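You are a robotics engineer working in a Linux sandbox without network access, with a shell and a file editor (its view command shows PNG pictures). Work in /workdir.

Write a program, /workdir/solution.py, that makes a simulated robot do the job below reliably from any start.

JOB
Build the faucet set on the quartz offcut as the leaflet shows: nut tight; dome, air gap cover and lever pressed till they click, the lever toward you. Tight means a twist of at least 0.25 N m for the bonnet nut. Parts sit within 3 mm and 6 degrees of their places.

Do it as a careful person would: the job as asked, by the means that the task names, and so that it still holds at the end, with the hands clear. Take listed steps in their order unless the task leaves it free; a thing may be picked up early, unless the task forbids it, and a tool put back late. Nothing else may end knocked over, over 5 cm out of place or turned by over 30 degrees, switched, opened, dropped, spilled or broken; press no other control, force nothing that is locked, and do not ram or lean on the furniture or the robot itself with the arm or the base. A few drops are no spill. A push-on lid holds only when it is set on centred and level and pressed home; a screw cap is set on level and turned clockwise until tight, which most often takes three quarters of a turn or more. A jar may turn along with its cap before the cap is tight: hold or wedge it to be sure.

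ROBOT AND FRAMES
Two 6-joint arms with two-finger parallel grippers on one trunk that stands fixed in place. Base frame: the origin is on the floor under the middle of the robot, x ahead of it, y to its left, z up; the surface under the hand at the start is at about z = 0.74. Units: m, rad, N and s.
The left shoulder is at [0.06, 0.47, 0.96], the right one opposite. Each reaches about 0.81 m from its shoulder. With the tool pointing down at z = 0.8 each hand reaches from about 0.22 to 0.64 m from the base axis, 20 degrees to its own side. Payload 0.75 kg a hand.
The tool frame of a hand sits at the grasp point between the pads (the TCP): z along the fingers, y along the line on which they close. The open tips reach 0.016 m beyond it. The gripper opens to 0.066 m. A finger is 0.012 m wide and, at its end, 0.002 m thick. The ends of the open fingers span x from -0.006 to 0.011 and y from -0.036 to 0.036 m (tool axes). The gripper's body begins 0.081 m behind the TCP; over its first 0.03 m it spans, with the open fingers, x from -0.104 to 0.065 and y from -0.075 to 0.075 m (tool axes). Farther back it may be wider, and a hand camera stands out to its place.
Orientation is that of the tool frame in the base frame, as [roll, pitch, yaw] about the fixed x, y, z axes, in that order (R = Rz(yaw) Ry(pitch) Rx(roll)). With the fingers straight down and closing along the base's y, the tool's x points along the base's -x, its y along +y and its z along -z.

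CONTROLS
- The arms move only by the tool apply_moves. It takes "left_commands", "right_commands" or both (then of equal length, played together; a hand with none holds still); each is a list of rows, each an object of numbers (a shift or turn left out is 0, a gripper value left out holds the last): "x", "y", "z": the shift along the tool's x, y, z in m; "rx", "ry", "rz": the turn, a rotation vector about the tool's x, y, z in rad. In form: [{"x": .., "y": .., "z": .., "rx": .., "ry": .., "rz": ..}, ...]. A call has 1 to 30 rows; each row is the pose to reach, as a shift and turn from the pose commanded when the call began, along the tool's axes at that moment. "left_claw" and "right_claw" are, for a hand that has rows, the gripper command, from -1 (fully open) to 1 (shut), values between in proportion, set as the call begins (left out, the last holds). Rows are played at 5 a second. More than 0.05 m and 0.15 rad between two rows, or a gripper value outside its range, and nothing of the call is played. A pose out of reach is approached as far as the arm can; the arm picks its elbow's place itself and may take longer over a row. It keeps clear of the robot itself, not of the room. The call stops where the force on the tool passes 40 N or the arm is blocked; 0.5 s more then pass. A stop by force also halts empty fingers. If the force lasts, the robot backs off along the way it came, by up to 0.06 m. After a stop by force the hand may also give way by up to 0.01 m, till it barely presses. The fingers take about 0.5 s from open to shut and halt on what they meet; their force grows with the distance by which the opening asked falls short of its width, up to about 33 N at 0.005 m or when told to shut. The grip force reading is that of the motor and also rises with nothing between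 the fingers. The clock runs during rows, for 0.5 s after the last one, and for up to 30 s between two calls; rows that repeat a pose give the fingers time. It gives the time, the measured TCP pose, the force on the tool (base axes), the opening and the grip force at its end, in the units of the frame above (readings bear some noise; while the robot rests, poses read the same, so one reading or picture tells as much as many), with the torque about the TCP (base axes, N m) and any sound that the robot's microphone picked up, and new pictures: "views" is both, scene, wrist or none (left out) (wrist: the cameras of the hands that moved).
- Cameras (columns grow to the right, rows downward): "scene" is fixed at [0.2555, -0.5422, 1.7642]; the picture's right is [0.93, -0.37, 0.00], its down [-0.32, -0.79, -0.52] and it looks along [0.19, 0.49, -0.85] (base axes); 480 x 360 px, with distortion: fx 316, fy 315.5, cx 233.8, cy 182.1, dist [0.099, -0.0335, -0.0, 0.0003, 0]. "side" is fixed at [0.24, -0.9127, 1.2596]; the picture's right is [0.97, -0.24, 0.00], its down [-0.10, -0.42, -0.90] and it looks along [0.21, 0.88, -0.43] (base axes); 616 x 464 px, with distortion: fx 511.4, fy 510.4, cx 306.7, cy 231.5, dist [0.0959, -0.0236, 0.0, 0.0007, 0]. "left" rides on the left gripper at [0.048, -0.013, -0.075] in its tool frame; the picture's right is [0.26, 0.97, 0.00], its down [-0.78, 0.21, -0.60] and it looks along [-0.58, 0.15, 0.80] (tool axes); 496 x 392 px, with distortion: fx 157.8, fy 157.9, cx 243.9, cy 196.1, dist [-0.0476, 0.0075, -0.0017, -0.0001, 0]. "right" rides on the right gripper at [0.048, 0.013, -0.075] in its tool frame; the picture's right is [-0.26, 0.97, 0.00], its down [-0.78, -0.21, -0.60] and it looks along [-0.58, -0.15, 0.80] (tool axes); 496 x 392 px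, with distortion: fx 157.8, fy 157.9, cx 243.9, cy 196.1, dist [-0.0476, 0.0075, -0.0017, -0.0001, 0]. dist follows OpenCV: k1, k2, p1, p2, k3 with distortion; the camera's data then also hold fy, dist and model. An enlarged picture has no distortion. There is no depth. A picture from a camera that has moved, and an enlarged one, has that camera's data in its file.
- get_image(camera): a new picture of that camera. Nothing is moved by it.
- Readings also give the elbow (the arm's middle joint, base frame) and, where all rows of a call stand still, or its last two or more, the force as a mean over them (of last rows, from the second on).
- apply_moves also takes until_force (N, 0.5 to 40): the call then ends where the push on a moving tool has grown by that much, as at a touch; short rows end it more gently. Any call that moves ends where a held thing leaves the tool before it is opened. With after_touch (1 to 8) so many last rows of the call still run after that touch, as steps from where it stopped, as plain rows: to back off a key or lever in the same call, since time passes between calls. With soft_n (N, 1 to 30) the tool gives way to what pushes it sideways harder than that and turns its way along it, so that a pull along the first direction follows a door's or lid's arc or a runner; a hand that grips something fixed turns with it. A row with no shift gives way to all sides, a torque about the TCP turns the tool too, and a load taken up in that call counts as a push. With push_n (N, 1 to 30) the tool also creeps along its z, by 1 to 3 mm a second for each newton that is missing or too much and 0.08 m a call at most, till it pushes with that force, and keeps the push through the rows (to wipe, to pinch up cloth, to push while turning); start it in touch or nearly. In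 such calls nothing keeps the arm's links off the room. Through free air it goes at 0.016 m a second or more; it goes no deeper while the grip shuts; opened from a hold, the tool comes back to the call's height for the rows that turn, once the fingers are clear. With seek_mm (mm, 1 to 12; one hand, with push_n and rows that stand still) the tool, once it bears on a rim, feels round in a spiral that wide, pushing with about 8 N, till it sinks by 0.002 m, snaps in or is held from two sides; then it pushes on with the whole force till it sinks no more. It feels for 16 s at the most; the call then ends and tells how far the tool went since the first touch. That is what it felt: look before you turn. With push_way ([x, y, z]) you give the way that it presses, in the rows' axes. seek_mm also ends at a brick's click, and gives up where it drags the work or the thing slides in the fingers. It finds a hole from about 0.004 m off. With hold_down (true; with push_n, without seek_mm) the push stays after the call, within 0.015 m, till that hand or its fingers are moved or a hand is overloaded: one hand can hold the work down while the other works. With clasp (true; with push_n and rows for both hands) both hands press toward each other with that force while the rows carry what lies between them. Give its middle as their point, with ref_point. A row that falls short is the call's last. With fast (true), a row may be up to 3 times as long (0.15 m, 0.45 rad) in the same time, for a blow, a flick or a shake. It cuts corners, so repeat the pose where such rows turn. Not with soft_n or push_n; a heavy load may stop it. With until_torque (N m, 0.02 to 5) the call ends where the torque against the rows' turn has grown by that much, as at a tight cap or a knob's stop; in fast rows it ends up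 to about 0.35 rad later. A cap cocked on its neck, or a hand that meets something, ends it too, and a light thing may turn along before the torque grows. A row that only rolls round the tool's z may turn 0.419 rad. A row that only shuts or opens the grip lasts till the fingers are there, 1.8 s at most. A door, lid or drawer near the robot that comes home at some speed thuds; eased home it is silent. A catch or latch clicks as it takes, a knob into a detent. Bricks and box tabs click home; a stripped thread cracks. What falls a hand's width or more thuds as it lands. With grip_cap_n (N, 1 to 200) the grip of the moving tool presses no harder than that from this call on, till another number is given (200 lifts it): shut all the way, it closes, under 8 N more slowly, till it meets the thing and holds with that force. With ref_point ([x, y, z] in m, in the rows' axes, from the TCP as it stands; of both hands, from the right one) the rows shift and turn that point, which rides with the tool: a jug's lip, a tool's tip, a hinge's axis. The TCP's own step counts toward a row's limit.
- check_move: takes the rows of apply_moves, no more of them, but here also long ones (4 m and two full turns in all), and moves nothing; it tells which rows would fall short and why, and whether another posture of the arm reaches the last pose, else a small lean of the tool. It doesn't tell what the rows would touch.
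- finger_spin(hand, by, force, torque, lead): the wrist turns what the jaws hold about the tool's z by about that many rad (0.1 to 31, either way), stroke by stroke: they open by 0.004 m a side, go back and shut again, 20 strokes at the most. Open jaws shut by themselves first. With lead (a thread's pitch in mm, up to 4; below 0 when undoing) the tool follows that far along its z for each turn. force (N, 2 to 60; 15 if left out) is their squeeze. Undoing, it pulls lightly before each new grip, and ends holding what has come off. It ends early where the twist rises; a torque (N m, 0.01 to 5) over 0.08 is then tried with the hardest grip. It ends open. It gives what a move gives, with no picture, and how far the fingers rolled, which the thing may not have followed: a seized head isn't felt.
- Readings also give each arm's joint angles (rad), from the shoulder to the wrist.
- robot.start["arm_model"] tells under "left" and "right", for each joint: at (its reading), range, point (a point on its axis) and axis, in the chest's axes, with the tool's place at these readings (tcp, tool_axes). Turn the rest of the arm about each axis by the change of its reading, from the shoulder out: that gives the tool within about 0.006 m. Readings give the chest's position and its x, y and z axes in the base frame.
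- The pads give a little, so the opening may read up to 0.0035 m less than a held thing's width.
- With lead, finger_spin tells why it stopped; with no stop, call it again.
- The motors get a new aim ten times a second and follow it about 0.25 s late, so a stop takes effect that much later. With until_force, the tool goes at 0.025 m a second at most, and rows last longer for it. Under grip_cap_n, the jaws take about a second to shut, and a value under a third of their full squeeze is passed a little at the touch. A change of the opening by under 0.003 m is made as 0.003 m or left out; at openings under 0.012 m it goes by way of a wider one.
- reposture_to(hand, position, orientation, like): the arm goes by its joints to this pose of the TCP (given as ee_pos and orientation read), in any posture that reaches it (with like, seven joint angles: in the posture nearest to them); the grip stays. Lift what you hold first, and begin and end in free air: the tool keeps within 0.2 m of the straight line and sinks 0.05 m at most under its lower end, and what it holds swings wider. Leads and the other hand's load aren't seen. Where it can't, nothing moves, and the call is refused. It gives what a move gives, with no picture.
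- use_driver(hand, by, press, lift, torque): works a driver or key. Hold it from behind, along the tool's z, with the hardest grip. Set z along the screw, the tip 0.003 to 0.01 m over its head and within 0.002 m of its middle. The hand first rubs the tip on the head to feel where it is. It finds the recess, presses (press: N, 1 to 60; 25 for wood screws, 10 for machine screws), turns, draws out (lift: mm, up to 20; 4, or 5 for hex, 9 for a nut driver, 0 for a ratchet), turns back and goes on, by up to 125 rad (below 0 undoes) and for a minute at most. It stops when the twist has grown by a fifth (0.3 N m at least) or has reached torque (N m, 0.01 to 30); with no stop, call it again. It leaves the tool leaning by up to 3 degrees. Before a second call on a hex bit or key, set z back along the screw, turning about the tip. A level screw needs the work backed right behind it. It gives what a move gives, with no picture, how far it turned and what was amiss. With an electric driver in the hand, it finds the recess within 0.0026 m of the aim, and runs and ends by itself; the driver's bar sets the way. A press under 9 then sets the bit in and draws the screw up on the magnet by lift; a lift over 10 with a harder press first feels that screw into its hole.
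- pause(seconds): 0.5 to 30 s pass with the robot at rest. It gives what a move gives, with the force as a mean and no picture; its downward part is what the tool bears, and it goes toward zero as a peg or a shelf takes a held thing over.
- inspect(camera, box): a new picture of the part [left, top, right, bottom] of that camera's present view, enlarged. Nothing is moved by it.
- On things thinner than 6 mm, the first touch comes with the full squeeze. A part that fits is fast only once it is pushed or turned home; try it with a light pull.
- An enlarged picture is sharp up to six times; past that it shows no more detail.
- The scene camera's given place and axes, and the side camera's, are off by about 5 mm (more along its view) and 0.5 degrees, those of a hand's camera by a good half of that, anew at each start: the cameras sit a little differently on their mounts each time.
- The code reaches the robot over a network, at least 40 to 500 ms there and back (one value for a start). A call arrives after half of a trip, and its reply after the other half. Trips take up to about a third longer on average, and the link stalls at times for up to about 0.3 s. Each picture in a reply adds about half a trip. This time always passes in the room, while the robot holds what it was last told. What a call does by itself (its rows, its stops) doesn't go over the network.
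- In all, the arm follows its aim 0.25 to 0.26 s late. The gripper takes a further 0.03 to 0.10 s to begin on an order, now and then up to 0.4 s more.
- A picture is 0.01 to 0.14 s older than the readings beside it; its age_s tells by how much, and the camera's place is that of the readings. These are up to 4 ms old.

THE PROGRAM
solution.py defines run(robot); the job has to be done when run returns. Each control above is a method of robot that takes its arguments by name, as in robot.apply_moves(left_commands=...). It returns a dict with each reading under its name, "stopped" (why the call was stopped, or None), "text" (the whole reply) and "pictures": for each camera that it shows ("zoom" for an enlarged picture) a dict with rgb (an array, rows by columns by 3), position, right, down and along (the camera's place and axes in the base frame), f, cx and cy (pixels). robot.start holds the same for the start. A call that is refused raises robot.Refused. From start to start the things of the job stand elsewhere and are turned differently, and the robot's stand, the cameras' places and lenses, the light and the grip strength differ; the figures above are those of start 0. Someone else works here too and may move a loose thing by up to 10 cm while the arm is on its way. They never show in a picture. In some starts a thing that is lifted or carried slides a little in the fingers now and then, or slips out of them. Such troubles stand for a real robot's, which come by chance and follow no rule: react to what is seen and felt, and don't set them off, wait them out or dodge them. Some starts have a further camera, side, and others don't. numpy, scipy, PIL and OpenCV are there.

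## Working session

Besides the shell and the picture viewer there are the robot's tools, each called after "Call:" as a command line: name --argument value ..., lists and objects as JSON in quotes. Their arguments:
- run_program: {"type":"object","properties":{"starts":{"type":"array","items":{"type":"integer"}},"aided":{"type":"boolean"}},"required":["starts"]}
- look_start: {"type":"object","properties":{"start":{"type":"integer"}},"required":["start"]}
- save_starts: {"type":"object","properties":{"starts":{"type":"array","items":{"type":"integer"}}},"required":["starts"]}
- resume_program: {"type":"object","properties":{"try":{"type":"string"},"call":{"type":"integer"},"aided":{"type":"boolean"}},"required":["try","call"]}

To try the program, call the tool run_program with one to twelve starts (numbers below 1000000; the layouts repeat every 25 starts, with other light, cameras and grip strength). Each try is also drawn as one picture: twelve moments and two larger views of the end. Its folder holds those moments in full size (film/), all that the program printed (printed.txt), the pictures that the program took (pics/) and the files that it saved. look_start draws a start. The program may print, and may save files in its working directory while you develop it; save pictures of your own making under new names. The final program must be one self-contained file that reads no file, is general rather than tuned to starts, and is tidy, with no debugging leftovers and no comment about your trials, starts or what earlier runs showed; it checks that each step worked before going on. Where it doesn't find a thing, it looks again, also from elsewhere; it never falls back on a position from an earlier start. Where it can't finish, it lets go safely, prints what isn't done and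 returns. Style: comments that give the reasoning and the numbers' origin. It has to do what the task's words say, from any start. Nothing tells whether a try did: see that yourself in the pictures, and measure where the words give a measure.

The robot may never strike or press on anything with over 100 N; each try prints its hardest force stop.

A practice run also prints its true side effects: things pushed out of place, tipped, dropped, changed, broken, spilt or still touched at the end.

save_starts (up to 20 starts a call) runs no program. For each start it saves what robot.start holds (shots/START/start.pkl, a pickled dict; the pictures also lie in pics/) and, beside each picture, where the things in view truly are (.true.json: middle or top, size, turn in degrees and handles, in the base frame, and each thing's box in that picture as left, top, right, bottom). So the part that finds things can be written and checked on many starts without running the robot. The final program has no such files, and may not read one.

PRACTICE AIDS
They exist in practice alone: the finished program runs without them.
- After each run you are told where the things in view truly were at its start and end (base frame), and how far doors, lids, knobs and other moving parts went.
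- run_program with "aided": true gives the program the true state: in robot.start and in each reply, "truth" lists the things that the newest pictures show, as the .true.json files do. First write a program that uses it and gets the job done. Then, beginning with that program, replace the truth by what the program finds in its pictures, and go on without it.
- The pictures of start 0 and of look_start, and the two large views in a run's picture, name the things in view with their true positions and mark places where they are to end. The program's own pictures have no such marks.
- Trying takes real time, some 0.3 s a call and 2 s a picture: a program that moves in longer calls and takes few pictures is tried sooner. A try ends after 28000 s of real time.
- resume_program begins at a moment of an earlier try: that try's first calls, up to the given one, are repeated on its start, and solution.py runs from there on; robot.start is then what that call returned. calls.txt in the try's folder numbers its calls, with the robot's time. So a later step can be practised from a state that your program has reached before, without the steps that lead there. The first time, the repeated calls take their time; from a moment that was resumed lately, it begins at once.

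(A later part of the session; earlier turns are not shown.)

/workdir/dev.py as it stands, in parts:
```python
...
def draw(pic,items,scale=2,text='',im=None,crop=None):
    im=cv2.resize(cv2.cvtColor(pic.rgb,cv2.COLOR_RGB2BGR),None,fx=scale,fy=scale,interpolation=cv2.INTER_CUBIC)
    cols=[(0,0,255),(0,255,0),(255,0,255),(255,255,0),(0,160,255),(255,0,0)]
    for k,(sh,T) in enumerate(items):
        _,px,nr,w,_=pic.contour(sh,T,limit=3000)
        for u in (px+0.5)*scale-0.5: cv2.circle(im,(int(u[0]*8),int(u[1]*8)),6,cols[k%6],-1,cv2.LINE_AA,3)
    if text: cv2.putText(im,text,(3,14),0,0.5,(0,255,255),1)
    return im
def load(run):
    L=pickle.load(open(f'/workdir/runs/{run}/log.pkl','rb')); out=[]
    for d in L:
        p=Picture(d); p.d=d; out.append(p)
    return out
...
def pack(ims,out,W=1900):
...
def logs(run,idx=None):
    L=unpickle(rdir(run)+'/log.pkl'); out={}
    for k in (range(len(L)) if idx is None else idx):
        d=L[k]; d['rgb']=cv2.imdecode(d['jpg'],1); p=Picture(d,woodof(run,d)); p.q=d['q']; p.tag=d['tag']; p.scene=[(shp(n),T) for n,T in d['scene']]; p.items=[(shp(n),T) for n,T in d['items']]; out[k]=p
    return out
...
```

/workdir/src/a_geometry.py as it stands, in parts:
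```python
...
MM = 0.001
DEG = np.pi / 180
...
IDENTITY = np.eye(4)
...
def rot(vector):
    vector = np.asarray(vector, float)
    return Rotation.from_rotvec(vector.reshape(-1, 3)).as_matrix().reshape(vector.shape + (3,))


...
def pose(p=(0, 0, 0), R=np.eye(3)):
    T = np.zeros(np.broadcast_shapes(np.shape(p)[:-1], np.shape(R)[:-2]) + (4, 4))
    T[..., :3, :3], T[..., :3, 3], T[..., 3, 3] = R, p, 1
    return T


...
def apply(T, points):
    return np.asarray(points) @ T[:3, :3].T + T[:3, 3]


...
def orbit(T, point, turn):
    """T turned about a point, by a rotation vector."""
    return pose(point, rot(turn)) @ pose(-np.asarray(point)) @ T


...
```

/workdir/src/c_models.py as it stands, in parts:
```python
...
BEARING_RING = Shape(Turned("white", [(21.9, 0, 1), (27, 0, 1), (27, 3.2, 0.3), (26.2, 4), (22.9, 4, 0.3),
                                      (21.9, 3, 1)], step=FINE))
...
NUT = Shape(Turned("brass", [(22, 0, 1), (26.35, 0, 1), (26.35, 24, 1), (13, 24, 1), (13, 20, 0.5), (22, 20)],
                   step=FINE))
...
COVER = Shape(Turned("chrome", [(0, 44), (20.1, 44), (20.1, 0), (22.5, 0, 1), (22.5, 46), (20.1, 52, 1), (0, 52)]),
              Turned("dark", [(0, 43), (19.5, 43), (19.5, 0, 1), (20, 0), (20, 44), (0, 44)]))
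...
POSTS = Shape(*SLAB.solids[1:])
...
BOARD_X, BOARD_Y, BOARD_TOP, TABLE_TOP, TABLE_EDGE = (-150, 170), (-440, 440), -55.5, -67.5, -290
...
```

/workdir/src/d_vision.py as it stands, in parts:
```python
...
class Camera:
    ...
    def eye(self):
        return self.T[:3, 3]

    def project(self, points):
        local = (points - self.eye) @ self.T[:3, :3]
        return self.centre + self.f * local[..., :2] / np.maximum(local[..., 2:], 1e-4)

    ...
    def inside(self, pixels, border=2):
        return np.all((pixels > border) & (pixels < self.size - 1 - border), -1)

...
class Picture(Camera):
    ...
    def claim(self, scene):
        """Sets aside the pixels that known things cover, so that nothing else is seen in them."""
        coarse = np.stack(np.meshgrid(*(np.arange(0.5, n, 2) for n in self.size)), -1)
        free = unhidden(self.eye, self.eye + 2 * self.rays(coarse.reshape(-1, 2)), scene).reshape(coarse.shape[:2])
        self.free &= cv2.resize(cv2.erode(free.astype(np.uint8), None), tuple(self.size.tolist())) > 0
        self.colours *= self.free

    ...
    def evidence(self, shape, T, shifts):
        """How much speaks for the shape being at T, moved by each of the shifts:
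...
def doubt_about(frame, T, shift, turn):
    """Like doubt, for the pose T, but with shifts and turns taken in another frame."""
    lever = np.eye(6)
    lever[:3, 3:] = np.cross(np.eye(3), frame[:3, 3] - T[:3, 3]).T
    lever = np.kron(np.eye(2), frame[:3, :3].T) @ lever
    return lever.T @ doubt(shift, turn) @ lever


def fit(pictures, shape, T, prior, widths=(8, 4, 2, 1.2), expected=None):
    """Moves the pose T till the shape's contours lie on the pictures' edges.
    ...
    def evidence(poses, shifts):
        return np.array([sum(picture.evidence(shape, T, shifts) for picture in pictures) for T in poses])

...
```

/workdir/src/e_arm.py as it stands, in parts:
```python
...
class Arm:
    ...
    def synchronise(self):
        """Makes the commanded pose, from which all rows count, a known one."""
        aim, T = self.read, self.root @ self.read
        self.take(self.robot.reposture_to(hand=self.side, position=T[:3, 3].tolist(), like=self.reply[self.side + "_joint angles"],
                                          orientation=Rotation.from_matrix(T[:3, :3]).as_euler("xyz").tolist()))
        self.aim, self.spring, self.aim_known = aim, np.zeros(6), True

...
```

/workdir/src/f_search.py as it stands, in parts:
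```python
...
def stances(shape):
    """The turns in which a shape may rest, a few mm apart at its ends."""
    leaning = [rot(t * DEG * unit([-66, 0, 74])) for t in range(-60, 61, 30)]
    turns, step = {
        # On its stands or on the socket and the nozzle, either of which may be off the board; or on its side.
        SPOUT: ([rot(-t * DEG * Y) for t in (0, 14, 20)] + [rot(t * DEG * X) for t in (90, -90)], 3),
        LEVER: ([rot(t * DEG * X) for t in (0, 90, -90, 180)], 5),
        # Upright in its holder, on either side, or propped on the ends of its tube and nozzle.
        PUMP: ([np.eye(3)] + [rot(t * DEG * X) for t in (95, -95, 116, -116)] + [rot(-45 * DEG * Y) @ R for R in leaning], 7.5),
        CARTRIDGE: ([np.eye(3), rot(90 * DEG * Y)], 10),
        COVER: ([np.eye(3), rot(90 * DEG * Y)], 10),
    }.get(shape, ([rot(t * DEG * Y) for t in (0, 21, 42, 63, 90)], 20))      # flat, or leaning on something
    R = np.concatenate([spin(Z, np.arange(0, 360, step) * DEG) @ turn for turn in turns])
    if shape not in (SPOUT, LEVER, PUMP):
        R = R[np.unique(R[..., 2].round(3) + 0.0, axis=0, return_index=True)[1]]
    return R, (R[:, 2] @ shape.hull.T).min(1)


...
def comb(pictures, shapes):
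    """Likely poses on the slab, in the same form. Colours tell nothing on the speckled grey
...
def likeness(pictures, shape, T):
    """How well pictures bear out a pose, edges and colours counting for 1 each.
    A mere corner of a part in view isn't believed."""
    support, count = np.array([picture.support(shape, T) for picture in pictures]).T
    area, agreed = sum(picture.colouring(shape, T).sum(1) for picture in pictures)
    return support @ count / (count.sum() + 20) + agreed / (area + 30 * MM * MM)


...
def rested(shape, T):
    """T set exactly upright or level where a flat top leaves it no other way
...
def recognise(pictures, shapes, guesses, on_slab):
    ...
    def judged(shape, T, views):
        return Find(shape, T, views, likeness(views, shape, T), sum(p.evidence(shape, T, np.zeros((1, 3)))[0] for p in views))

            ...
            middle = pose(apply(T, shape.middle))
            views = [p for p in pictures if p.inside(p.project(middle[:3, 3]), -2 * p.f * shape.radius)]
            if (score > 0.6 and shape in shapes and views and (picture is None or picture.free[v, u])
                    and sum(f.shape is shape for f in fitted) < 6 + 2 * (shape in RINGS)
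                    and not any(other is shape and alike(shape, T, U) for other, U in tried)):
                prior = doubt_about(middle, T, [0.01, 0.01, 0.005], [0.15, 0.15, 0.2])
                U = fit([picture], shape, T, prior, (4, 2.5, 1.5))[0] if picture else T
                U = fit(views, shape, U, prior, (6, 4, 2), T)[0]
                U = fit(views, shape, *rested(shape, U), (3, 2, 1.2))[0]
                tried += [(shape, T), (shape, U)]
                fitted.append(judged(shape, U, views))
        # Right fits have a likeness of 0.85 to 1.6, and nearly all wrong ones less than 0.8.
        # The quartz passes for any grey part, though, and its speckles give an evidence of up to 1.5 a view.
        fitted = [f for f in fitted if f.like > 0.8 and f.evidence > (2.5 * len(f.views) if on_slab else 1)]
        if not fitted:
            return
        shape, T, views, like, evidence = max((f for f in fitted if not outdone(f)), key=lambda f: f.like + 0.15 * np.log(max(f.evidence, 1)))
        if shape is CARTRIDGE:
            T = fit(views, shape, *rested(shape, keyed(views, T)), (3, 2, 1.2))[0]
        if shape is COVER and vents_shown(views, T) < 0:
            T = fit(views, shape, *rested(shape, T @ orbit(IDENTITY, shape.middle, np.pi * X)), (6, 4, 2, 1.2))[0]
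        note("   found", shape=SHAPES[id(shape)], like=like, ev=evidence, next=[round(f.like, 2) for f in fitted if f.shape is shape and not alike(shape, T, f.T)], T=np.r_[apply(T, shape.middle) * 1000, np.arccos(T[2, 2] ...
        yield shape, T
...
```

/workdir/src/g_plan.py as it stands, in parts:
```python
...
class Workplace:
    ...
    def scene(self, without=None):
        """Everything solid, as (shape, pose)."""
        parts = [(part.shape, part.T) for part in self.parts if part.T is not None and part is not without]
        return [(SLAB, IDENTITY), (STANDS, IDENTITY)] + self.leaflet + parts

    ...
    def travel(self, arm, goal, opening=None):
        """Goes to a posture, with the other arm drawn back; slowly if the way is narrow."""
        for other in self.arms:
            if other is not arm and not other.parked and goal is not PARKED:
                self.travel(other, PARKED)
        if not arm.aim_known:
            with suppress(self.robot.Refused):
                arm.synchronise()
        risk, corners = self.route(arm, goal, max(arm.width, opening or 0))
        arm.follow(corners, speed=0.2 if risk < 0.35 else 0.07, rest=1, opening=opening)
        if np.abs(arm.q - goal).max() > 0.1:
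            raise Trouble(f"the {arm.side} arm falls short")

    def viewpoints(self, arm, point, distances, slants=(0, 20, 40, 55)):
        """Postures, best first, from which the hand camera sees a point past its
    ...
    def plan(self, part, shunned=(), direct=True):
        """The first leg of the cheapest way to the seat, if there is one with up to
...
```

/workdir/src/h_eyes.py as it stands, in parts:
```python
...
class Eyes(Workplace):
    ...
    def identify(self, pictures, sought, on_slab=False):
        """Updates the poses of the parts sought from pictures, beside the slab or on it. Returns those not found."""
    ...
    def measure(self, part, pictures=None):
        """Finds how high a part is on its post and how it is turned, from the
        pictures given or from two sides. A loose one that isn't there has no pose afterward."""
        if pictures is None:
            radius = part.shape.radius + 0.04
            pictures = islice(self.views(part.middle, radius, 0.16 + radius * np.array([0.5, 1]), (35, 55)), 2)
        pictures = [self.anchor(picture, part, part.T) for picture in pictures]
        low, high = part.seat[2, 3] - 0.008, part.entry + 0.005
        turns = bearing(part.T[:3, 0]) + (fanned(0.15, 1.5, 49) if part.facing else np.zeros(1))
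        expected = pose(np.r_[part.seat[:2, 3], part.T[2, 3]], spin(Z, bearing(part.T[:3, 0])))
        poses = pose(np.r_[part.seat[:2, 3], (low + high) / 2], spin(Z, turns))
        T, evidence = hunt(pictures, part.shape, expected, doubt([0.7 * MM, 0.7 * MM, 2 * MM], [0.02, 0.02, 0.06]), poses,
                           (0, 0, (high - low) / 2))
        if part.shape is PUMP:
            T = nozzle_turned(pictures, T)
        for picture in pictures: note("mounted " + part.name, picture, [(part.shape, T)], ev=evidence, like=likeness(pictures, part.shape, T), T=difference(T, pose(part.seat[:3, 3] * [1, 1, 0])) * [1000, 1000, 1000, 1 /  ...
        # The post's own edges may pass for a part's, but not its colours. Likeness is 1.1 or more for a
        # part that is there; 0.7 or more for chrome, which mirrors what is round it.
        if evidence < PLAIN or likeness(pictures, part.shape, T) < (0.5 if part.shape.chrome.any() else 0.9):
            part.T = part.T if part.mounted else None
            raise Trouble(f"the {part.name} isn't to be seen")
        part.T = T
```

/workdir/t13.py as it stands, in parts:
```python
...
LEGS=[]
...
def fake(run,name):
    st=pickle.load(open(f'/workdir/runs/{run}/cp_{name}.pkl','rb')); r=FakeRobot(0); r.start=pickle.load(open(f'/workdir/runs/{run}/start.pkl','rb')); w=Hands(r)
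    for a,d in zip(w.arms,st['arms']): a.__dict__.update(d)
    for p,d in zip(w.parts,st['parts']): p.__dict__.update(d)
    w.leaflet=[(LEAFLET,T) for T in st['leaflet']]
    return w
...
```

```bash
cd /workdir; python - <<'E'
def sub(f,a,b):
    s=open(f).read(); assert s.count(a)==1,(f,a,s.count(a)); open(f,'w').write(s.replace(a,b))
sub('src/g_plan.py','''        if not arm.aim_known:
            with suppress(self.robot.Refused):
                arm.synchronise()
        risk,''','''        if not arm.aim_known:
            with suppress(self.robot.Refused):
                arm.synchronise()
        risk,''')
sub('src/g_plan.py','''        if np.abs(arm.q - goal).max() > 0.1:
            raise Trouble''','''        if np.abs(arm.q - goal).max() > 0.1:
            # The robot has cut a row short, so later rows would count from an unknown pose.
            arm.synchronise()
            raise Trouble''')
sub('src/h_eyes.py','''(0.5 if part.shape.chrome.any() else 0.9)''','''(0.5 if part.shape.chrome.any() else 0.97)''')
sub('src/f_search.py','''        fitted = [f for f in fitted if f.like > 0.8 and f.evidence > (2.5 * len(f.views) if on_slab else 1)]
''','''        # So do the floor and the robot's own base, beyond the table's edge.
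        fitted = [f for f in fitted if f.like > 0.8 and f.evidence > (2.5 * len(f.views) if on_slab else 1)
                  and apply(f.T, f.shape.middle)[0] > (TABLE_EDGE - 20) * MM]
''')
E
cat > t57.py <<'E'
from t13 import *
L=logs('031_start222',range(90,96)); w=fake('031_start222','done0')
P=[L[k] for k in (93,94,95)]
for p in P: 
    known=[(POSTS,IDENTITY)]+[(q.shape,q.T) for q in w.parts if q is not w.parts[1]]
    p.scene=p.scene[:1]+known; p.claim(p.scene)
t=time.time(); tries=sorted(comb(P,[BEARING_RING]),key=lambda t:-t[0]); print(time.time()-t)
items=[]
for s,sh,T,_,_ in tries[:10]:
    prior = doubt_about(pose(apply(T,sh.middle)), T, [0.01, 0.01, 0.005], [0.15, 0.15, 0.2])
    U=fit(P,sh,T,prior,(6,4,2),T)[0]; V=fit(P,sh,*rested(sh,U),(3,2,1.2))[0]; W=fit(P,sh,U,prior,(3,2,1.2))[0]
    f=lambda T:(apply(T,sh.middle)*1000,round(np.arccos(T[2,2])/DEG),round(likeness(P,sh,T),2),round(sum(p.evidence(sh,T,np.zeros((1,3)))[0] for p in P),1))
    print(round(s,1),f(T),f(V),f(W)); items.append((sh,V))
pack([draw(p,items[:1],1.3,p.tag) for p in P],'v/a.png',2020)
E
timeout 300 python t57.py; grep -n "TABLE_EDGE" src/*; python - <<'E'
import glob,json,numpy as np
xs=[]
for f in glob.glob('/workdir/shots/*/pics/*scene.true.json'):
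    th=json.load(open(f))['things']; s=[t for t in th if t['name']=='quartz offcut']
    if s: xs.append((min(t['centre'][0] for t in th)-s[0]['centre'][0],s[0]['centre'][0]))
print(np.array(sorted(xs)).round(3).T)
E
```

```text
src/c_models.py:55:BOARD_X, BOARD_Y, BOARD_TOP, TABLE_TOP, TABLE_EDGE = (-150, 170), (-440, 440), -55.5, -67.5, -290
src/f_search.py:245:                  and apply(f.T, f.shape.middle)[0] > (TABLE_EDGE - 20) * MM]
src/g_plan.py:137:                            and low[:, 0].min() > TABLE_EDGE * MM + 0.03 and not part.overhung(T)):
[[-0.248 -0.23  -0.216 -0.21  -0.168 -0.165 -0.164 -0.162 -0.161 -0.157
  -0.157 -0.156 -0.147 -0.146 -0.144 -0.141 -0.135 -0.131 -0.11  -0.107]
 [ 0.525  0.525  0.525  0.525  0.525  0.525  0.525  0.575  0.525  0.525
   0.525  0.575  0.525  0.525  0.525  0.525  0.525  0.525  0.525  0.525]]Traceback (most recent call last):
  File "/workdir/t57.py", line 2, in <module>
    L=logs('031_start222',range(90,96)); w=fake('031_start222','done0')
                                           ~~~~^^^^^^^^^^^^^^^^^^^^^^^^
  File "/workdir/t13.py", line 8, in fake
    st=pickle.load(open(f'/workdir/runs/{run}/cp_{name}.pkl','rb')); r=FakeRobot(0); r.start=pickle.load(open(f'/workdir/runs/{run}/start.pkl','rb')); w=Hands(r)
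                   ~~~~^^^^^^^^^^^^^^^^^^^^^^^^^^^^^^^^^^^^^^^^^^^
FileNotFoundError: [Errno 2] No such file or directory: '/workdir/runs/031_start222/cp_done0.pkl'
```

View /workdir/v/a.png

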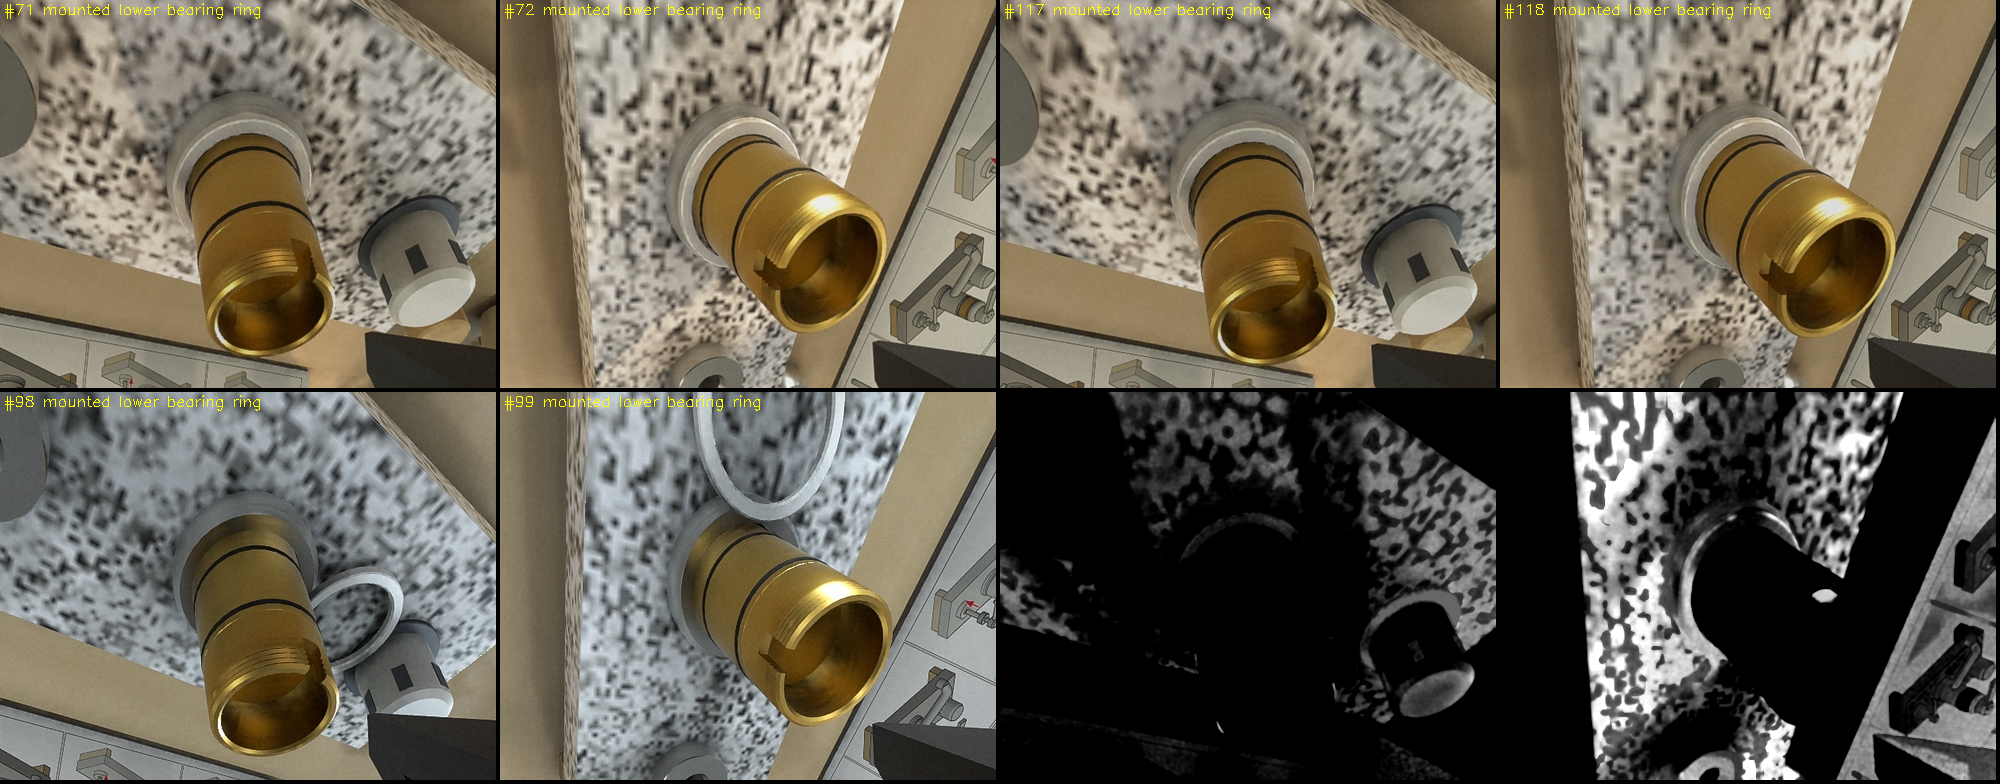

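```bash
cd /workdir; ls runs/031_start222/*.pkl; sed -i "s/'done0'/'fail1'/" t57.py; sed -i "s/if q is not w.parts\[1\]\]/if q is not w.parts[1] and q.T is not None]/" t57.py; timeout 300 python t57.py
```

```text
runs/031_start222/calls.pkl
runs/031_start222/cp_fail1.pkl
runs/031_start222/cp_fail2.pkl
runs/031_start222/cp_fail3.pkl
runs/031_start222/cp_fail4.pkl
runs/031_start222/cp_fail5.pkl
runs/031_start222/cp_fail6.pkl
runs/031_start222/cp_fail7.pkl
runs/031_start222/cp_fail8.pkl
runs/031_start222/log.pkl
runs/031_start222/start.pkl
9.876511573791504
4.7 (array([-7.   , 49.   , 11.543]), 21, np.float64(0.91), np.float64(6.0)) (array([-6.283, 49.649,  6.003]), 4, np.float64(0.88), np.float64(5.8)) (array([-6.045, 50.118,  9.178]), 8, np.float64(1.09), np.float64(10.2))
4.4 (array([-5.   , 49.   , 11.543]), 21, np.float64(0.87), np.float64(5.4)) (array([-6.278, 49.651,  5.921]), 5, np.float64(0.89), np.float64(5.9)) (array([-6.039, 50.124,  9.158]), 8, np.float64(1.1), np.float64(10.3))
4.2 (array([-7.   , 47.   , 11.543]), 21, np.float64(0.87), np.float64(5.1)) (array([-6.279, 49.644,  5.983]), 4, np.float64(0.89), np.float64(6.0)) (array([-6.03 , 50.131,  9.143]), 8, np.float64(1.09), np.float64(10.5))
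4.1 (array([-21.,  37.,  27.]), 90, np.float64(0.75), np.float64(3.1)) (array([-21.354,  35.405,  25.324]), 89, np.float64(0.74), np.float64(3.9)) (array([-22.969,  33.917,  30.732]), 95, np.float64(0.81), np.float64(4.0))
4.1 (array([-3.   , 47.   , 11.543]), 21, np.float64(0.7), np.float64(4.3)) (array([-2.155, 51.308,  4.437]), 6, np.float64(0.99), np.float64(6.9)) (array([-2.71 , 50.793,  4.917]), 11, np.float64(1.05), np.float64(7.0))
3.9 (array([-1., 53.,  2.]), 0, np.float64(0.91), np.float64(4.6)) (array([-2.073, 51.337,  4.339]), 5, np.float64(0.98), np.float64(6.5)) (array([-2.65 , 50.858,  4.892]), 11, np.float64(1.04), np.float64(7.3))
3.9 (array([ 3., 95.,  2.]), 0, np.float64(0.4), np.float64(3.6)) (array([ 2.017, 92.268,  8.43 ]), 18, np.float64(0.41), np.float64(2.7)) (array([ 2.086, 92.365,  7.942]), 18, np.float64(0.43), np.float64(2.5))
3.9 (array([-21.,   7.,  27.]), 90, np.float64(0.3), np.float64(1.8)) (array([-22.966,   7.65 ,  26.425]), 91, np.float64(0.34), np.float64(0.8)) (array([-23.114,   7.472,  22.382]), 95, np.float64(0.35), np.float64(1.3))
3.9 (array([-5.   , 51.   , 11.543]), 21, np.float64(0.87), np.float64(6.1)) (array([-6.295, 49.622,  5.958]), 5, np.float64(0.89), np.float64(6.0)) (array([-6.059, 50.128,  9.162]), 8, np.float64(1.09), np.float64(10.3))
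3.8 (array([-19.,  35.,  27.]), 90, np.float64(0.77), np.float64(4.3)) (array([-20.796,  34.439,  29.564]), 90, np.float64(0.78), np.float64(4.8)) (array([-20.698,  34.409,  29.577]), 90, np.float64(0.78), np.float64(4.7))
```

View /workdir/v/a.png

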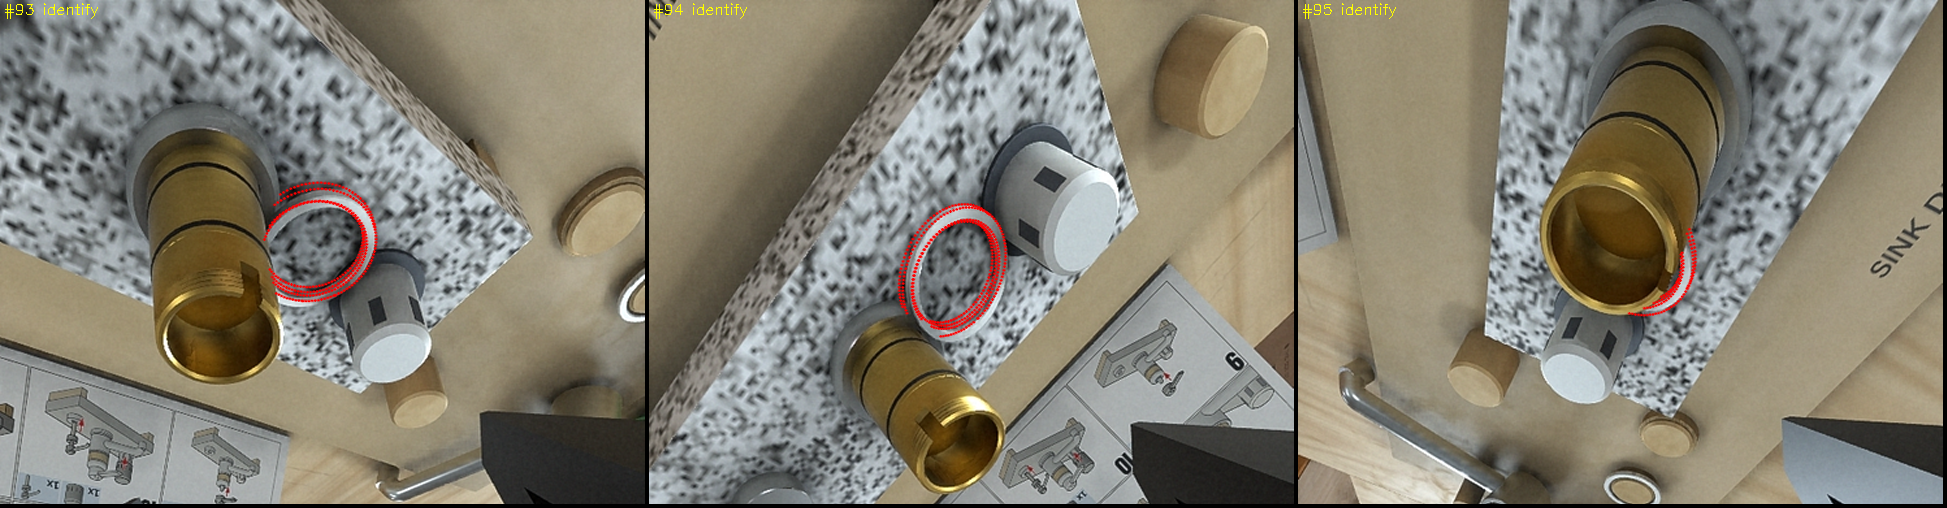

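```bash
cd /workdir; python - <<'E'
def sub(f,a,b):
    s=open(f).read(); assert s.count(a)==1,(f,a,s.count(a)); open(f,'w').write(s.replace(a,b))
sub('src/f_search.py','''                U = fit(views, shape, *rested(shape, U), (3, 2, 1.2))[0]
                tried += [(shape, T), (shape, U)]
                fitted.append(judged(shape, U, views))
''','''                find = judged(shape, fit(views, shape, *rested(shape, U), (3, 2, 1.2))[0], views)
                if on_slab:     # there it may lie across the feet of two posts, off the top
                    propped = judged(shape, fit(views, shape, U, prior, (3, 2, 1.2))[0], views)
                    find = propped if propped.evidence > 1.3 * find.evidence else find
                tried += [(shape, T), (shape, find.T)]
                fitted.append(find)
''')
E
cat > t58.py <<'E'
from t13 import *
import dev
L=logs('031_start222',range(90,96)); w=fake('031_start222','fail1'); part=w.parts[1]
for ks in (90,91,92),(93,94,95):
    part.T=None
    P=[L[k] for k in ks]; print([p.name for p in w.identify(P,[part],True)], None if part.T is None else (part.middle*1000,np.arccos(part.T[2,2])/DEG))
print(w.plan(part) is not None, LEGS)
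E
timeout 300 python t58.py; grep -h -E "DROPPED|RESULT|LOCATED" runs/031_*/notes.txt | grep -E "cover|nut" | cut -c1-190 | awk '/DROPPED/{d=$0; l=""} /LOCATED/{if(l=="") l=$0} /RESULT FAILED/{print d; print "   " l; print "   " $0}'
```

```text
['lower bearing ring'] None
[] (array([-6.045, 50.118,  9.178]), np.float64(8.399022738064401))
True [[('left', '', 45, 37, [0.0, 0.0], 135, np.float64(0.5), np.float64(0.4))]]
[869] DROPPED air gap cover phase=any at=[ 66.8 -51.7 136.1] tilt=8.69 w=0.00
   [974] LOCATED air gap cover slab=[ 0.  95.4 24.6] at=[517.5  89.1 831.8] tilt=1.00 sure=True true=[([675.  -9. 778.] 8.00 180)]
   [1445] RESULT FAILED air gap cover what=the air gap cover isn't to be seen true=[([675.  -9. 778.] 8.00 180)]
[911] DROPPED air gap cover phase=any at=[ -0.6  99.3 177.2] tilt=8.55 w=0.00
   [954] LOCATED air gap cover slab=[ 22.3 376.5 -30. ] at=[600.1 258.8 778. ] tilt=179.08 sure=True true=[([599. 260. 778.] -24.00 180)]
   [1100] RESULT FAILED air gap cover what=no grip brings the air gap cover to its seat true=[([599. 260. 778.] -24.00 180)]
[796] DROPPED air gap cover phase=any at=[ 26.   72.8 148. ] tilt=6.74 w=0.00
   
   [986] RESULT FAILED air gap cover what=lost true=[([676. -54. 775.] 151.00 90)]
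[1123] DROPPED air gap cover phase=early at=[  80.7 -352.4   53. ] tilt=5.79 w=0.00
   
   [1331] RESULT FAILED air gap cover what=lost true=[([ 973. -748.   29.] -163.00 90)]
[941] DROPPED air gap cover phase=any at=[ 79.9  11.6 225.3] tilt=16.46 w=0.00
   [1035] LOCATED air gap cover slab=[-363.6 -581.7  -44.4] at=[ 150.4 -692.7  761. ] tilt=90.76 sure=False true=[([691. -88. 778.] -41.00 180)]
   [1095] RESULT FAILED air gap cover what=the right arm falls short true=[([691. -88. 778.] -41.00 180)]
[544] DROPPED nut phase=any at=[-25.  -22.8 191.1] tilt=3.18 w=0.00
   [596] LOCATED nut slab=[-328.   -84.7  -56. ] at=[192.8 -94.  751.3] tilt=0.91 sure=True true=[([197. -98. 752.] 155.00 180)]
   [718] RESULT FAILED nut what=no grip brings the nut to its seat true=[([197. -98. 752.] 155.00 180)]
[1454] DROPPED air gap cover phase=any at=[ 54.6 -52.3 172.1] tilt=9.07 w=0.00
   [1469] LOCATED air gap cover slab=[110.5 191.8 -33.7] at=[678.1 127.6 770.3] tilt=89.87 sure=True true=[]
   [1537] RESULT FAILED air gap cover what=no grip brings the air gap cover to its seat true=[]
[549] DROPPED nut phase=early at=[ -98.3 -258.1  227.4] tilt=57.99 w=0.00
   [567] LOCATED nut slab=[-179.4 -193.8  -54.5] at=[ 341.8 -303.   750.9] tilt=0.84 sure=True true=[]
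   [1105] RESULT FAILED nut what=the nut jams true=[([ 527. -114.  948.] 54.00 179)]
[655] DROPPED nut phase=early at=[ -66.6 -215.9  209. ] tilt=29.74 w=0.00
   [665] LOCATED nut slab=[   6.9 -214.7  -47.6] at=[ 522.1 -332.5  759.9] tilt=31.46 sure=True true=[([ 526. -328.  764.] -104.00 180)]
   [1129] RESULT FAILED nut what=the nut jams true=[([ 524. -113.  949.] 136.00 179)]
[1255] DROPPED air gap cover phase=early at=[ 141.  -387.9   32.8] tilt=3.51 w=0.00
   [1265] LOCATED air gap cover slab=[ 237.1 -367.5  -40.9] at=[ 753.7 -486.   766.1] tilt=179.14 sure=True true=[([ 762. -478.  766.] -109.00 180)]
   [1387] RESULT FAILED air gap cover what=no grip brings the air gap cover to its seat true=[([ 762. -478.  766.] -109.00 180)]
[709] DROPPED air gap cover phase=early at=[ 102.7 -414.4  180.1] tilt=18.53 w=0.00
   [715] LOCATED air gap cover slab=[ 206.8 -448.3  -38.5] at=[ 721.9 -447.9  763.8] tilt=178.01 sure=True true=[([ 730. -463.  766.] 28.00 180)]
   [789] RESULT FAILED air gap cover what=no grip brings the air gap cover to its seat true=[([ 730. -463.  766.] 28.00 180)]
```

```bash
cd /workdir; echo "031: first locate after drop, with true tilt"; grep -h -E "DROPPED|LOCATED" runs/031_*/notes.txt | awk '/DROPPED/{f=1} /LOCATED/{if(f) print; f=0}' | grep -E "ring|dome|nut|cartr" | sed -E 's/\[[0-9]+\] LOCATED //; s/slab=.*tilt=/ /' | awk '{print}' | sed -E 's/\[[^]]*\] *//g' | cut -c1-90 | sort | awk '{printf "%s | ", $0; if(NR%3==0) print ""}'; echo; grep -E "left the tool|isn't properly" runs/02[1579]_*/notes.txt | grep TROUBLE | cut -d: -f1 | uniq -c | wc -l; for f in runs/02[1579]_*/notes.txt; do awk -v f=$f '/gripped|held /{ if($0~/held /){p=$0; sub(/.*held /,"",p); sub(/ ev=.*/,"",p)} } /sight /{s=$0; sub(/.*sight /,"",s); sub(/ ev=.*/,"",s)} /TROUBLE.*(left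 the tool|properly)/{print s}' $f; done | sort | uniq -c
```

```text
031: first locate after drop, with true tilt
base ring  0.91 sure=True true=-125.00 0)] | base ring  11.62 sure=True true=-92.00 13)] | base ring  15.52 sure=True true=-75.00 16)] | 
base ring  16.01 sure=True true=-88.00 16)] | base ring  16.04 sure=True true=-89.00 16)] | base ring  16.40 sure=True true=-90.00 16)] | 
base ring  16.82 sure=True true=-90.00 16)] | base ring  2.49 sure=True true=-135.00 15)] | base ring  5.56 sure=True true=-107.00 14)] | 
base ring  7.60 sure=True true=-88.00 15)] | base ring  9.63 sure=True true=-87.00 11)] | cartridge  0.26 sure=False true=-1.00 0)] | 
cartridge  89.32 sure=True true=-162.00 90)] | cartridge  89.94 sure=True true=18.00 90)] | cartridge  90.12 sure=True true=0.00 90)] | 
cartridge  90.13 sure=True true=-180.00 90)] | cartridge  90.13 sure=True true=95.00 90)] | cartridge  90.27 sure=False true=174.00 90)] | 
cartridge  90.38 sure=True true=95.00 90)] | cartridge  90.75 sure=True true=160.00 90)] | cartridge  90.91 sure=True true=-4.00 90)] | 
cartridge  90.94 sure=True true=-85.00 90)] | dome  1.00 sure=True true=-81.00 0)] | dome  1.02 sure=True true= | 
dome  1.06 sure=True true=-116.00 0)] | dome  1.09 sure=True true=-37.00 0)] | dome  1.37 sure=True true=-160.00 0)] | 
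dome  1.63 sure=True true=-108.00 0)] | dome  1.64 sure=True true=85.00 0)] | dome  1.80 sure=True true=106.00 0)] | 
dome  21.80 sure=True true=156.00 21)] | dome  3.08 sure=True true=46.00 180)] | dome  50.87 sure=True true=147.00 50)] | 
lower bearing ring  0.21 sure=True true=165.00 180) (-90.00 0)] | lower bearing ring  0.33 sure=True true=154.00 180) (-90.00 0)] | lower bearing ring  0.99 sure=True true=151.00 0) (-90.00 0)] | 
lower bearing ring  1.55 sure=True true=-97.00 15) (-90.00 0)] | lower bearing ring  16.20 sure=True true=-113.00 17) (-90.00 0)] | lower bearing ring  16.75 sure=True true=-91.00 17) (-90.00 0)] | 
lower bearing ring  17.10 sure=True true=132.00 17) (-90.00 0)] | lower bearing ring  17.39 sure=True true=-91.00 17) (-90.00 0)] | lower bearing ring  18.76 sure=True true=180.00 20) (-90.00 0)] | 
lower bearing ring  2.35 sure=True true=-90.00 0) (-84.00 0)] | nut  0.46 sure=True true=-85.00 0)] | nut  0.76 sure=True true=-164.00 0)] | 
nut  0.84 sure=True true= | nut  0.91 sure=True true=125.00 0)] | nut  0.91 sure=True true=155.00 180)] | 
nut  0.98 sure=True true=7.00 180)] | nut  1.04 sure=True true=-147.00 0)] | nut  14.60 sure=True true=7.00 15)] | 
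nut  16.93 sure=True true=98.00 18)] | nut  31.46 sure=True true=-104.00 180)] | nut  89.62 sure=True true=-80.00 90)] | 
upper bearing ring  0.07 sure=True true=-77.00 0) (-132.00 180)] | upper bearing ring  0.69 sure=True true=-176.00 180) (-96.00 0)] | upper bearing ring  0.78 sure=True true=-133.00 0) (-101.00 0)] | 
upper bearing ring  0.92 sure=True true=9.00 0) (-119.00 0)] | upper bearing ring  10.26 sure=True true=-92.00 13) (-140.00 172)] | upper bearing ring  14.49 sure=True true=155.00 0) (-92.00 15)] | 
upper bearing ring  14.82 sure=True true=166.00 180) (-91.00 15)] | upper bearing ring  20.57 sure=True true=-122.00 0) (-159.00 20)] | upper bearing ring  3.02 sure=True true=62.00 0) (168.00 177)] | 
upper bearing ring  3.89 sure=True true=61.00 0) (-132.00 14)] | upper bearing ring  89.98 sure=True true=-93.00 90) (-133.00 0)] | 
21
      1 air gap cover
      1 base ring
      2 cartridge
      1 lever
      3 lower bearing ring
      7 nut
      2 soap pump
     12 spout
      2 upper bearing ring
```

```bash
cd /workdir; cp -r src old/src_032pre; python - <<'E'
def sub(f,a,b):
    s=open(f).read(); assert s.count(a)==1,(f,a,s.count(a)); open(f,'w').write(s.replace(a,b))
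sub('src/f_search.py','''        COVER: ([np.eye(3), rot(90 * DEG * Y)], 10),
''','''        COVER: ([np.eye(3), rot(90 * DEG * Y)], 10),
        NUT: ([rot(t * DEG * Y) for t in (0, 21, 42, 63, 90, 180)], 20),
''')
E
cat > t59.py <<'E'
from dev import *
import re
ims=[]
for run in sorted(glob.glob('runs/031_*')):
    run=run[5:]; lines=open(f'runs/{run}/notes.txt').read().split('\n'); cases=[]
    for i,l in enumerate(lines):
        if 'found shape=NUT' in l:
            j=i+1
            while 'found' in lines[j]: j+=1
            ks=[]
            while ' identify ' in lines[j] and lines[j].split()[0]==l.split()[0]: ks.append(int(lines[j].split('#')[1].split()[0])); j+=1
            tr=next((m.split('true=')[1] for m in lines[j:j+3] if 'LOCATED nut' in m),'')
            cases.append((ks,tr))
    cases=[c for c in cases if len(c[0])<=3][:4]+cases[:1]
    L=logs(run,sorted({k for ks,_ in cases for k in ks}))
    for ks,tr in cases:
        T=[T for s,T in L[ks[0]].items if s is NUT]
        if not T: continue
        T=T[0]; P=[L[k] for k in ks if L[k].inside(L[k].project(apply(T,NUT.middle)),-10)]
        for p in P: p.scene=[(s,U) for s,U in p.scene if s is not NUT]
        U=fit(P,NUT,*rested(NUT,T@orbit(IDENTITY,NUT.middle,np.pi*X)),(6,4,2,1.2))[0]
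        f=lambda T:f"tilt {np.arccos(T[2,2])/DEG:.0f} like {likeness(P,NUT,T):.2f} ev {sum(p.evidence(NUT,T,np.zeros((1,3)))[0] for p in P):.1f}"
        print(run,ks[0],len(P),f(T),'|',f(U),tr)
        if '180)' in tr and len(ims)<8: ims+=[draw(P[0],[(NUT,U)],1,run),draw(P[1],[],1,run)]
pack(ims,'v/a.png',2020)
E
timeout 560 python t59.py
```

```text
031_start100 290 2 tilt 1 like 1.64 ev 36.7 | tilt 178 like 1.28 ev 21.1 
031_start100 299 2 tilt 0 like 1.63 ev 37.5 | tilt 179 like 1.27 ev 22.2 [([ 425. -253.  764.] -85.00 0)]
031_start100 16 8 tilt 1 like 1.37 ev 40.8 | tilt 179 like 1.13 ev 20.1 
031_start101 168 2 tilt 1 like 1.64 ev 36.7 | tilt 178 like 1.30 ev 21.8 
031_start101 176 2 tilt 1 like 1.66 ev 37.0 | tilt 178 like 1.30 ev 22.0 [([ 448. -380.  764.] -164.00 0)]
031_start101 16 5 tilt 0 like 1.56 ev 37.8 | tilt 179 like 1.23 ev 16.6 
031_start104 236 2 tilt 1 like 1.62 ev 36.4 | tilt 178 like 1.29 ev 20.8 
031_start104 244 2 tilt 1 like 1.65 ev 36.6 | tilt 179 like 1.30 ev 20.9 
031_start104 253 2 tilt 1 like 1.60 ev 29.5 | tilt 179 like 1.18 ev 12.9 [([423. -65. 764.] 125.00 0)]
031_start104 16 7 tilt 1 like 1.49 ev 25.2 | tilt 178 like 1.29 ev 18.7 
031_start109 202 2 tilt 16 like 1.54 ev 36.7 | tilt 164 like 1.18 ev 19.1 
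031_start109 206 2 tilt 15 like 1.57 ev 37.5 | tilt 165 like 1.19 ev 20.6 [([ 353. -359.  759.] 7.00 15)]
031_start109 16 7 tilt 17 like 1.39 ev 43.8 | tilt 162 like 1.11 ev 20.1 
031_start112 190 2 tilt 19 like 1.47 ev 39.9 | tilt 161 like 1.15 ev 21.9 
031_start112 198 2 tilt 17 like 1.47 ev 40.2 | tilt 163 like 1.14 ev 21.0 [([ 360. -256.  760.] 98.00 18)]
031_start112 16 5 tilt 20 like 1.50 ev 40.3 | tilt 160 like 1.21 ev 19.2 
031_start116 182 2 tilt 1 like 1.64 ev 35.8 | tilt 179 like 1.28 ev 21.1 
031_start116 191 2 tilt 1 like 1.64 ev 33.1 | tilt 179 like 1.30 ev 16.4 [([ 565. -305.  764.] -147.00 0)]
031_start116 16 8 tilt 1 like 1.22 ev 42.5 | tilt 179 like 1.02 ev 21.5 
031_start119 179 2 tilt 1 like 1.66 ev 36.7 | tilt 178 like 1.30 ev 20.9 
031_start119 208 2 tilt 1 like 1.29 ev 14.3 | tilt 180 like 1.46 ev 26.5 [([197. -98. 752.] 155.00 180)]
031_start119 214 2 tilt 1 like 1.27 ev 14.2 | tilt 180 like 1.46 ev 25.6 [([197. -98. 752.] 155.00 180)]
031_start119 220 2 tilt 1 like 1.28 ev 15.2 | tilt 180 like 1.47 ev 25.1 [([197. -98. 752.] 155.00 180)]
031_start119 16 6 tilt 1 like 1.47 ev 25.6 | tilt 178 like 1.29 ev 18.1 
031_start182 244 2 tilt 1 like 1.67 ev 37.3 | tilt 179 like 1.30 ev 21.0 
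031_start182 248 2 tilt 1 like 1.57 ev 33.1 | tilt 179 like 1.24 ev 17.3 
031_start182 255 1 tilt 2 like 1.00 ev 2.4 | tilt 179 like 1.13 ev 3.1 
031_start182 257 2 tilt 1 like 1.42 ev 20.6 | tilt 180 like 1.60 ev 32.7 [([ 487. -356.  764.] 7.00 180)]
031_start182 16 7 tilt 0 like 1.53 ev 34.5 | tilt 179 like 1.25 ev 18.2 
031_start186 184 2 tilt 24 like 1.56 ev 38.1 | tilt 156 like 1.17 ev 21.7 
031_start186 195 2 tilt 16 like 1.31 ev 9.3 | tilt 180 like 1.57 ev 18.3 
031_start186 197 2 tilt 1 like 1.43 ev 21.6 | tilt 180 like 1.59 ev 33.0 []
031_start186 237 2 tilt 2 like 1.38 ev 20.0 | tilt 179 like 1.58 ev 30.8 [([ 425. -313.  764.] 165.00 180)]
031_start186 16 7 tilt 25 like 1.38 ev 42.4 | tilt 155 like 1.11 ev 19.2 
031_start221 222 2 tilt 1 like 1.66 ev 37.2 | tilt 178 like 1.29 ev 21.8 
031_start221 231 2 tilt 31 like 1.14 ev 8.3 | tilt 150 like 1.14 ev 9.2 [([ 526. -328.  764.] -104.00 180)]
031_start221 246 2 tilt 1 like 1.30 ev 16.2 | tilt 179 like 1.53 ev 31.3 [([321.  10. 752.] -91.00 180)]
031_start221 286 2 tilt 1 like 1.29 ev 16.6 | tilt 180 like 1.51 ev 31.4 []
031_start221 16 7 tilt 1 like 1.42 ev 37.5 | tilt 179 like 1.17 ev 21.1 
031_start222 186 2 tilt 23 like 1.51 ev 39.0 | tilt 157 like 1.18 ev 20.5 
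031_start222 193 1 tilt 90 like 1.17 ev 2.1 | tilt 90 like 1.16 ev 2.2 
031_start222 195 2 tilt 90 like 1.36 ev 19.4 | tilt 91 like 1.33 ev 15.1 [([ 359. -175.  766.] -80.00 90)]
031_start222 16 5 tilt 24 like 1.38 ev 29.8 | tilt 156 like 1.12 ev 15.6 
```

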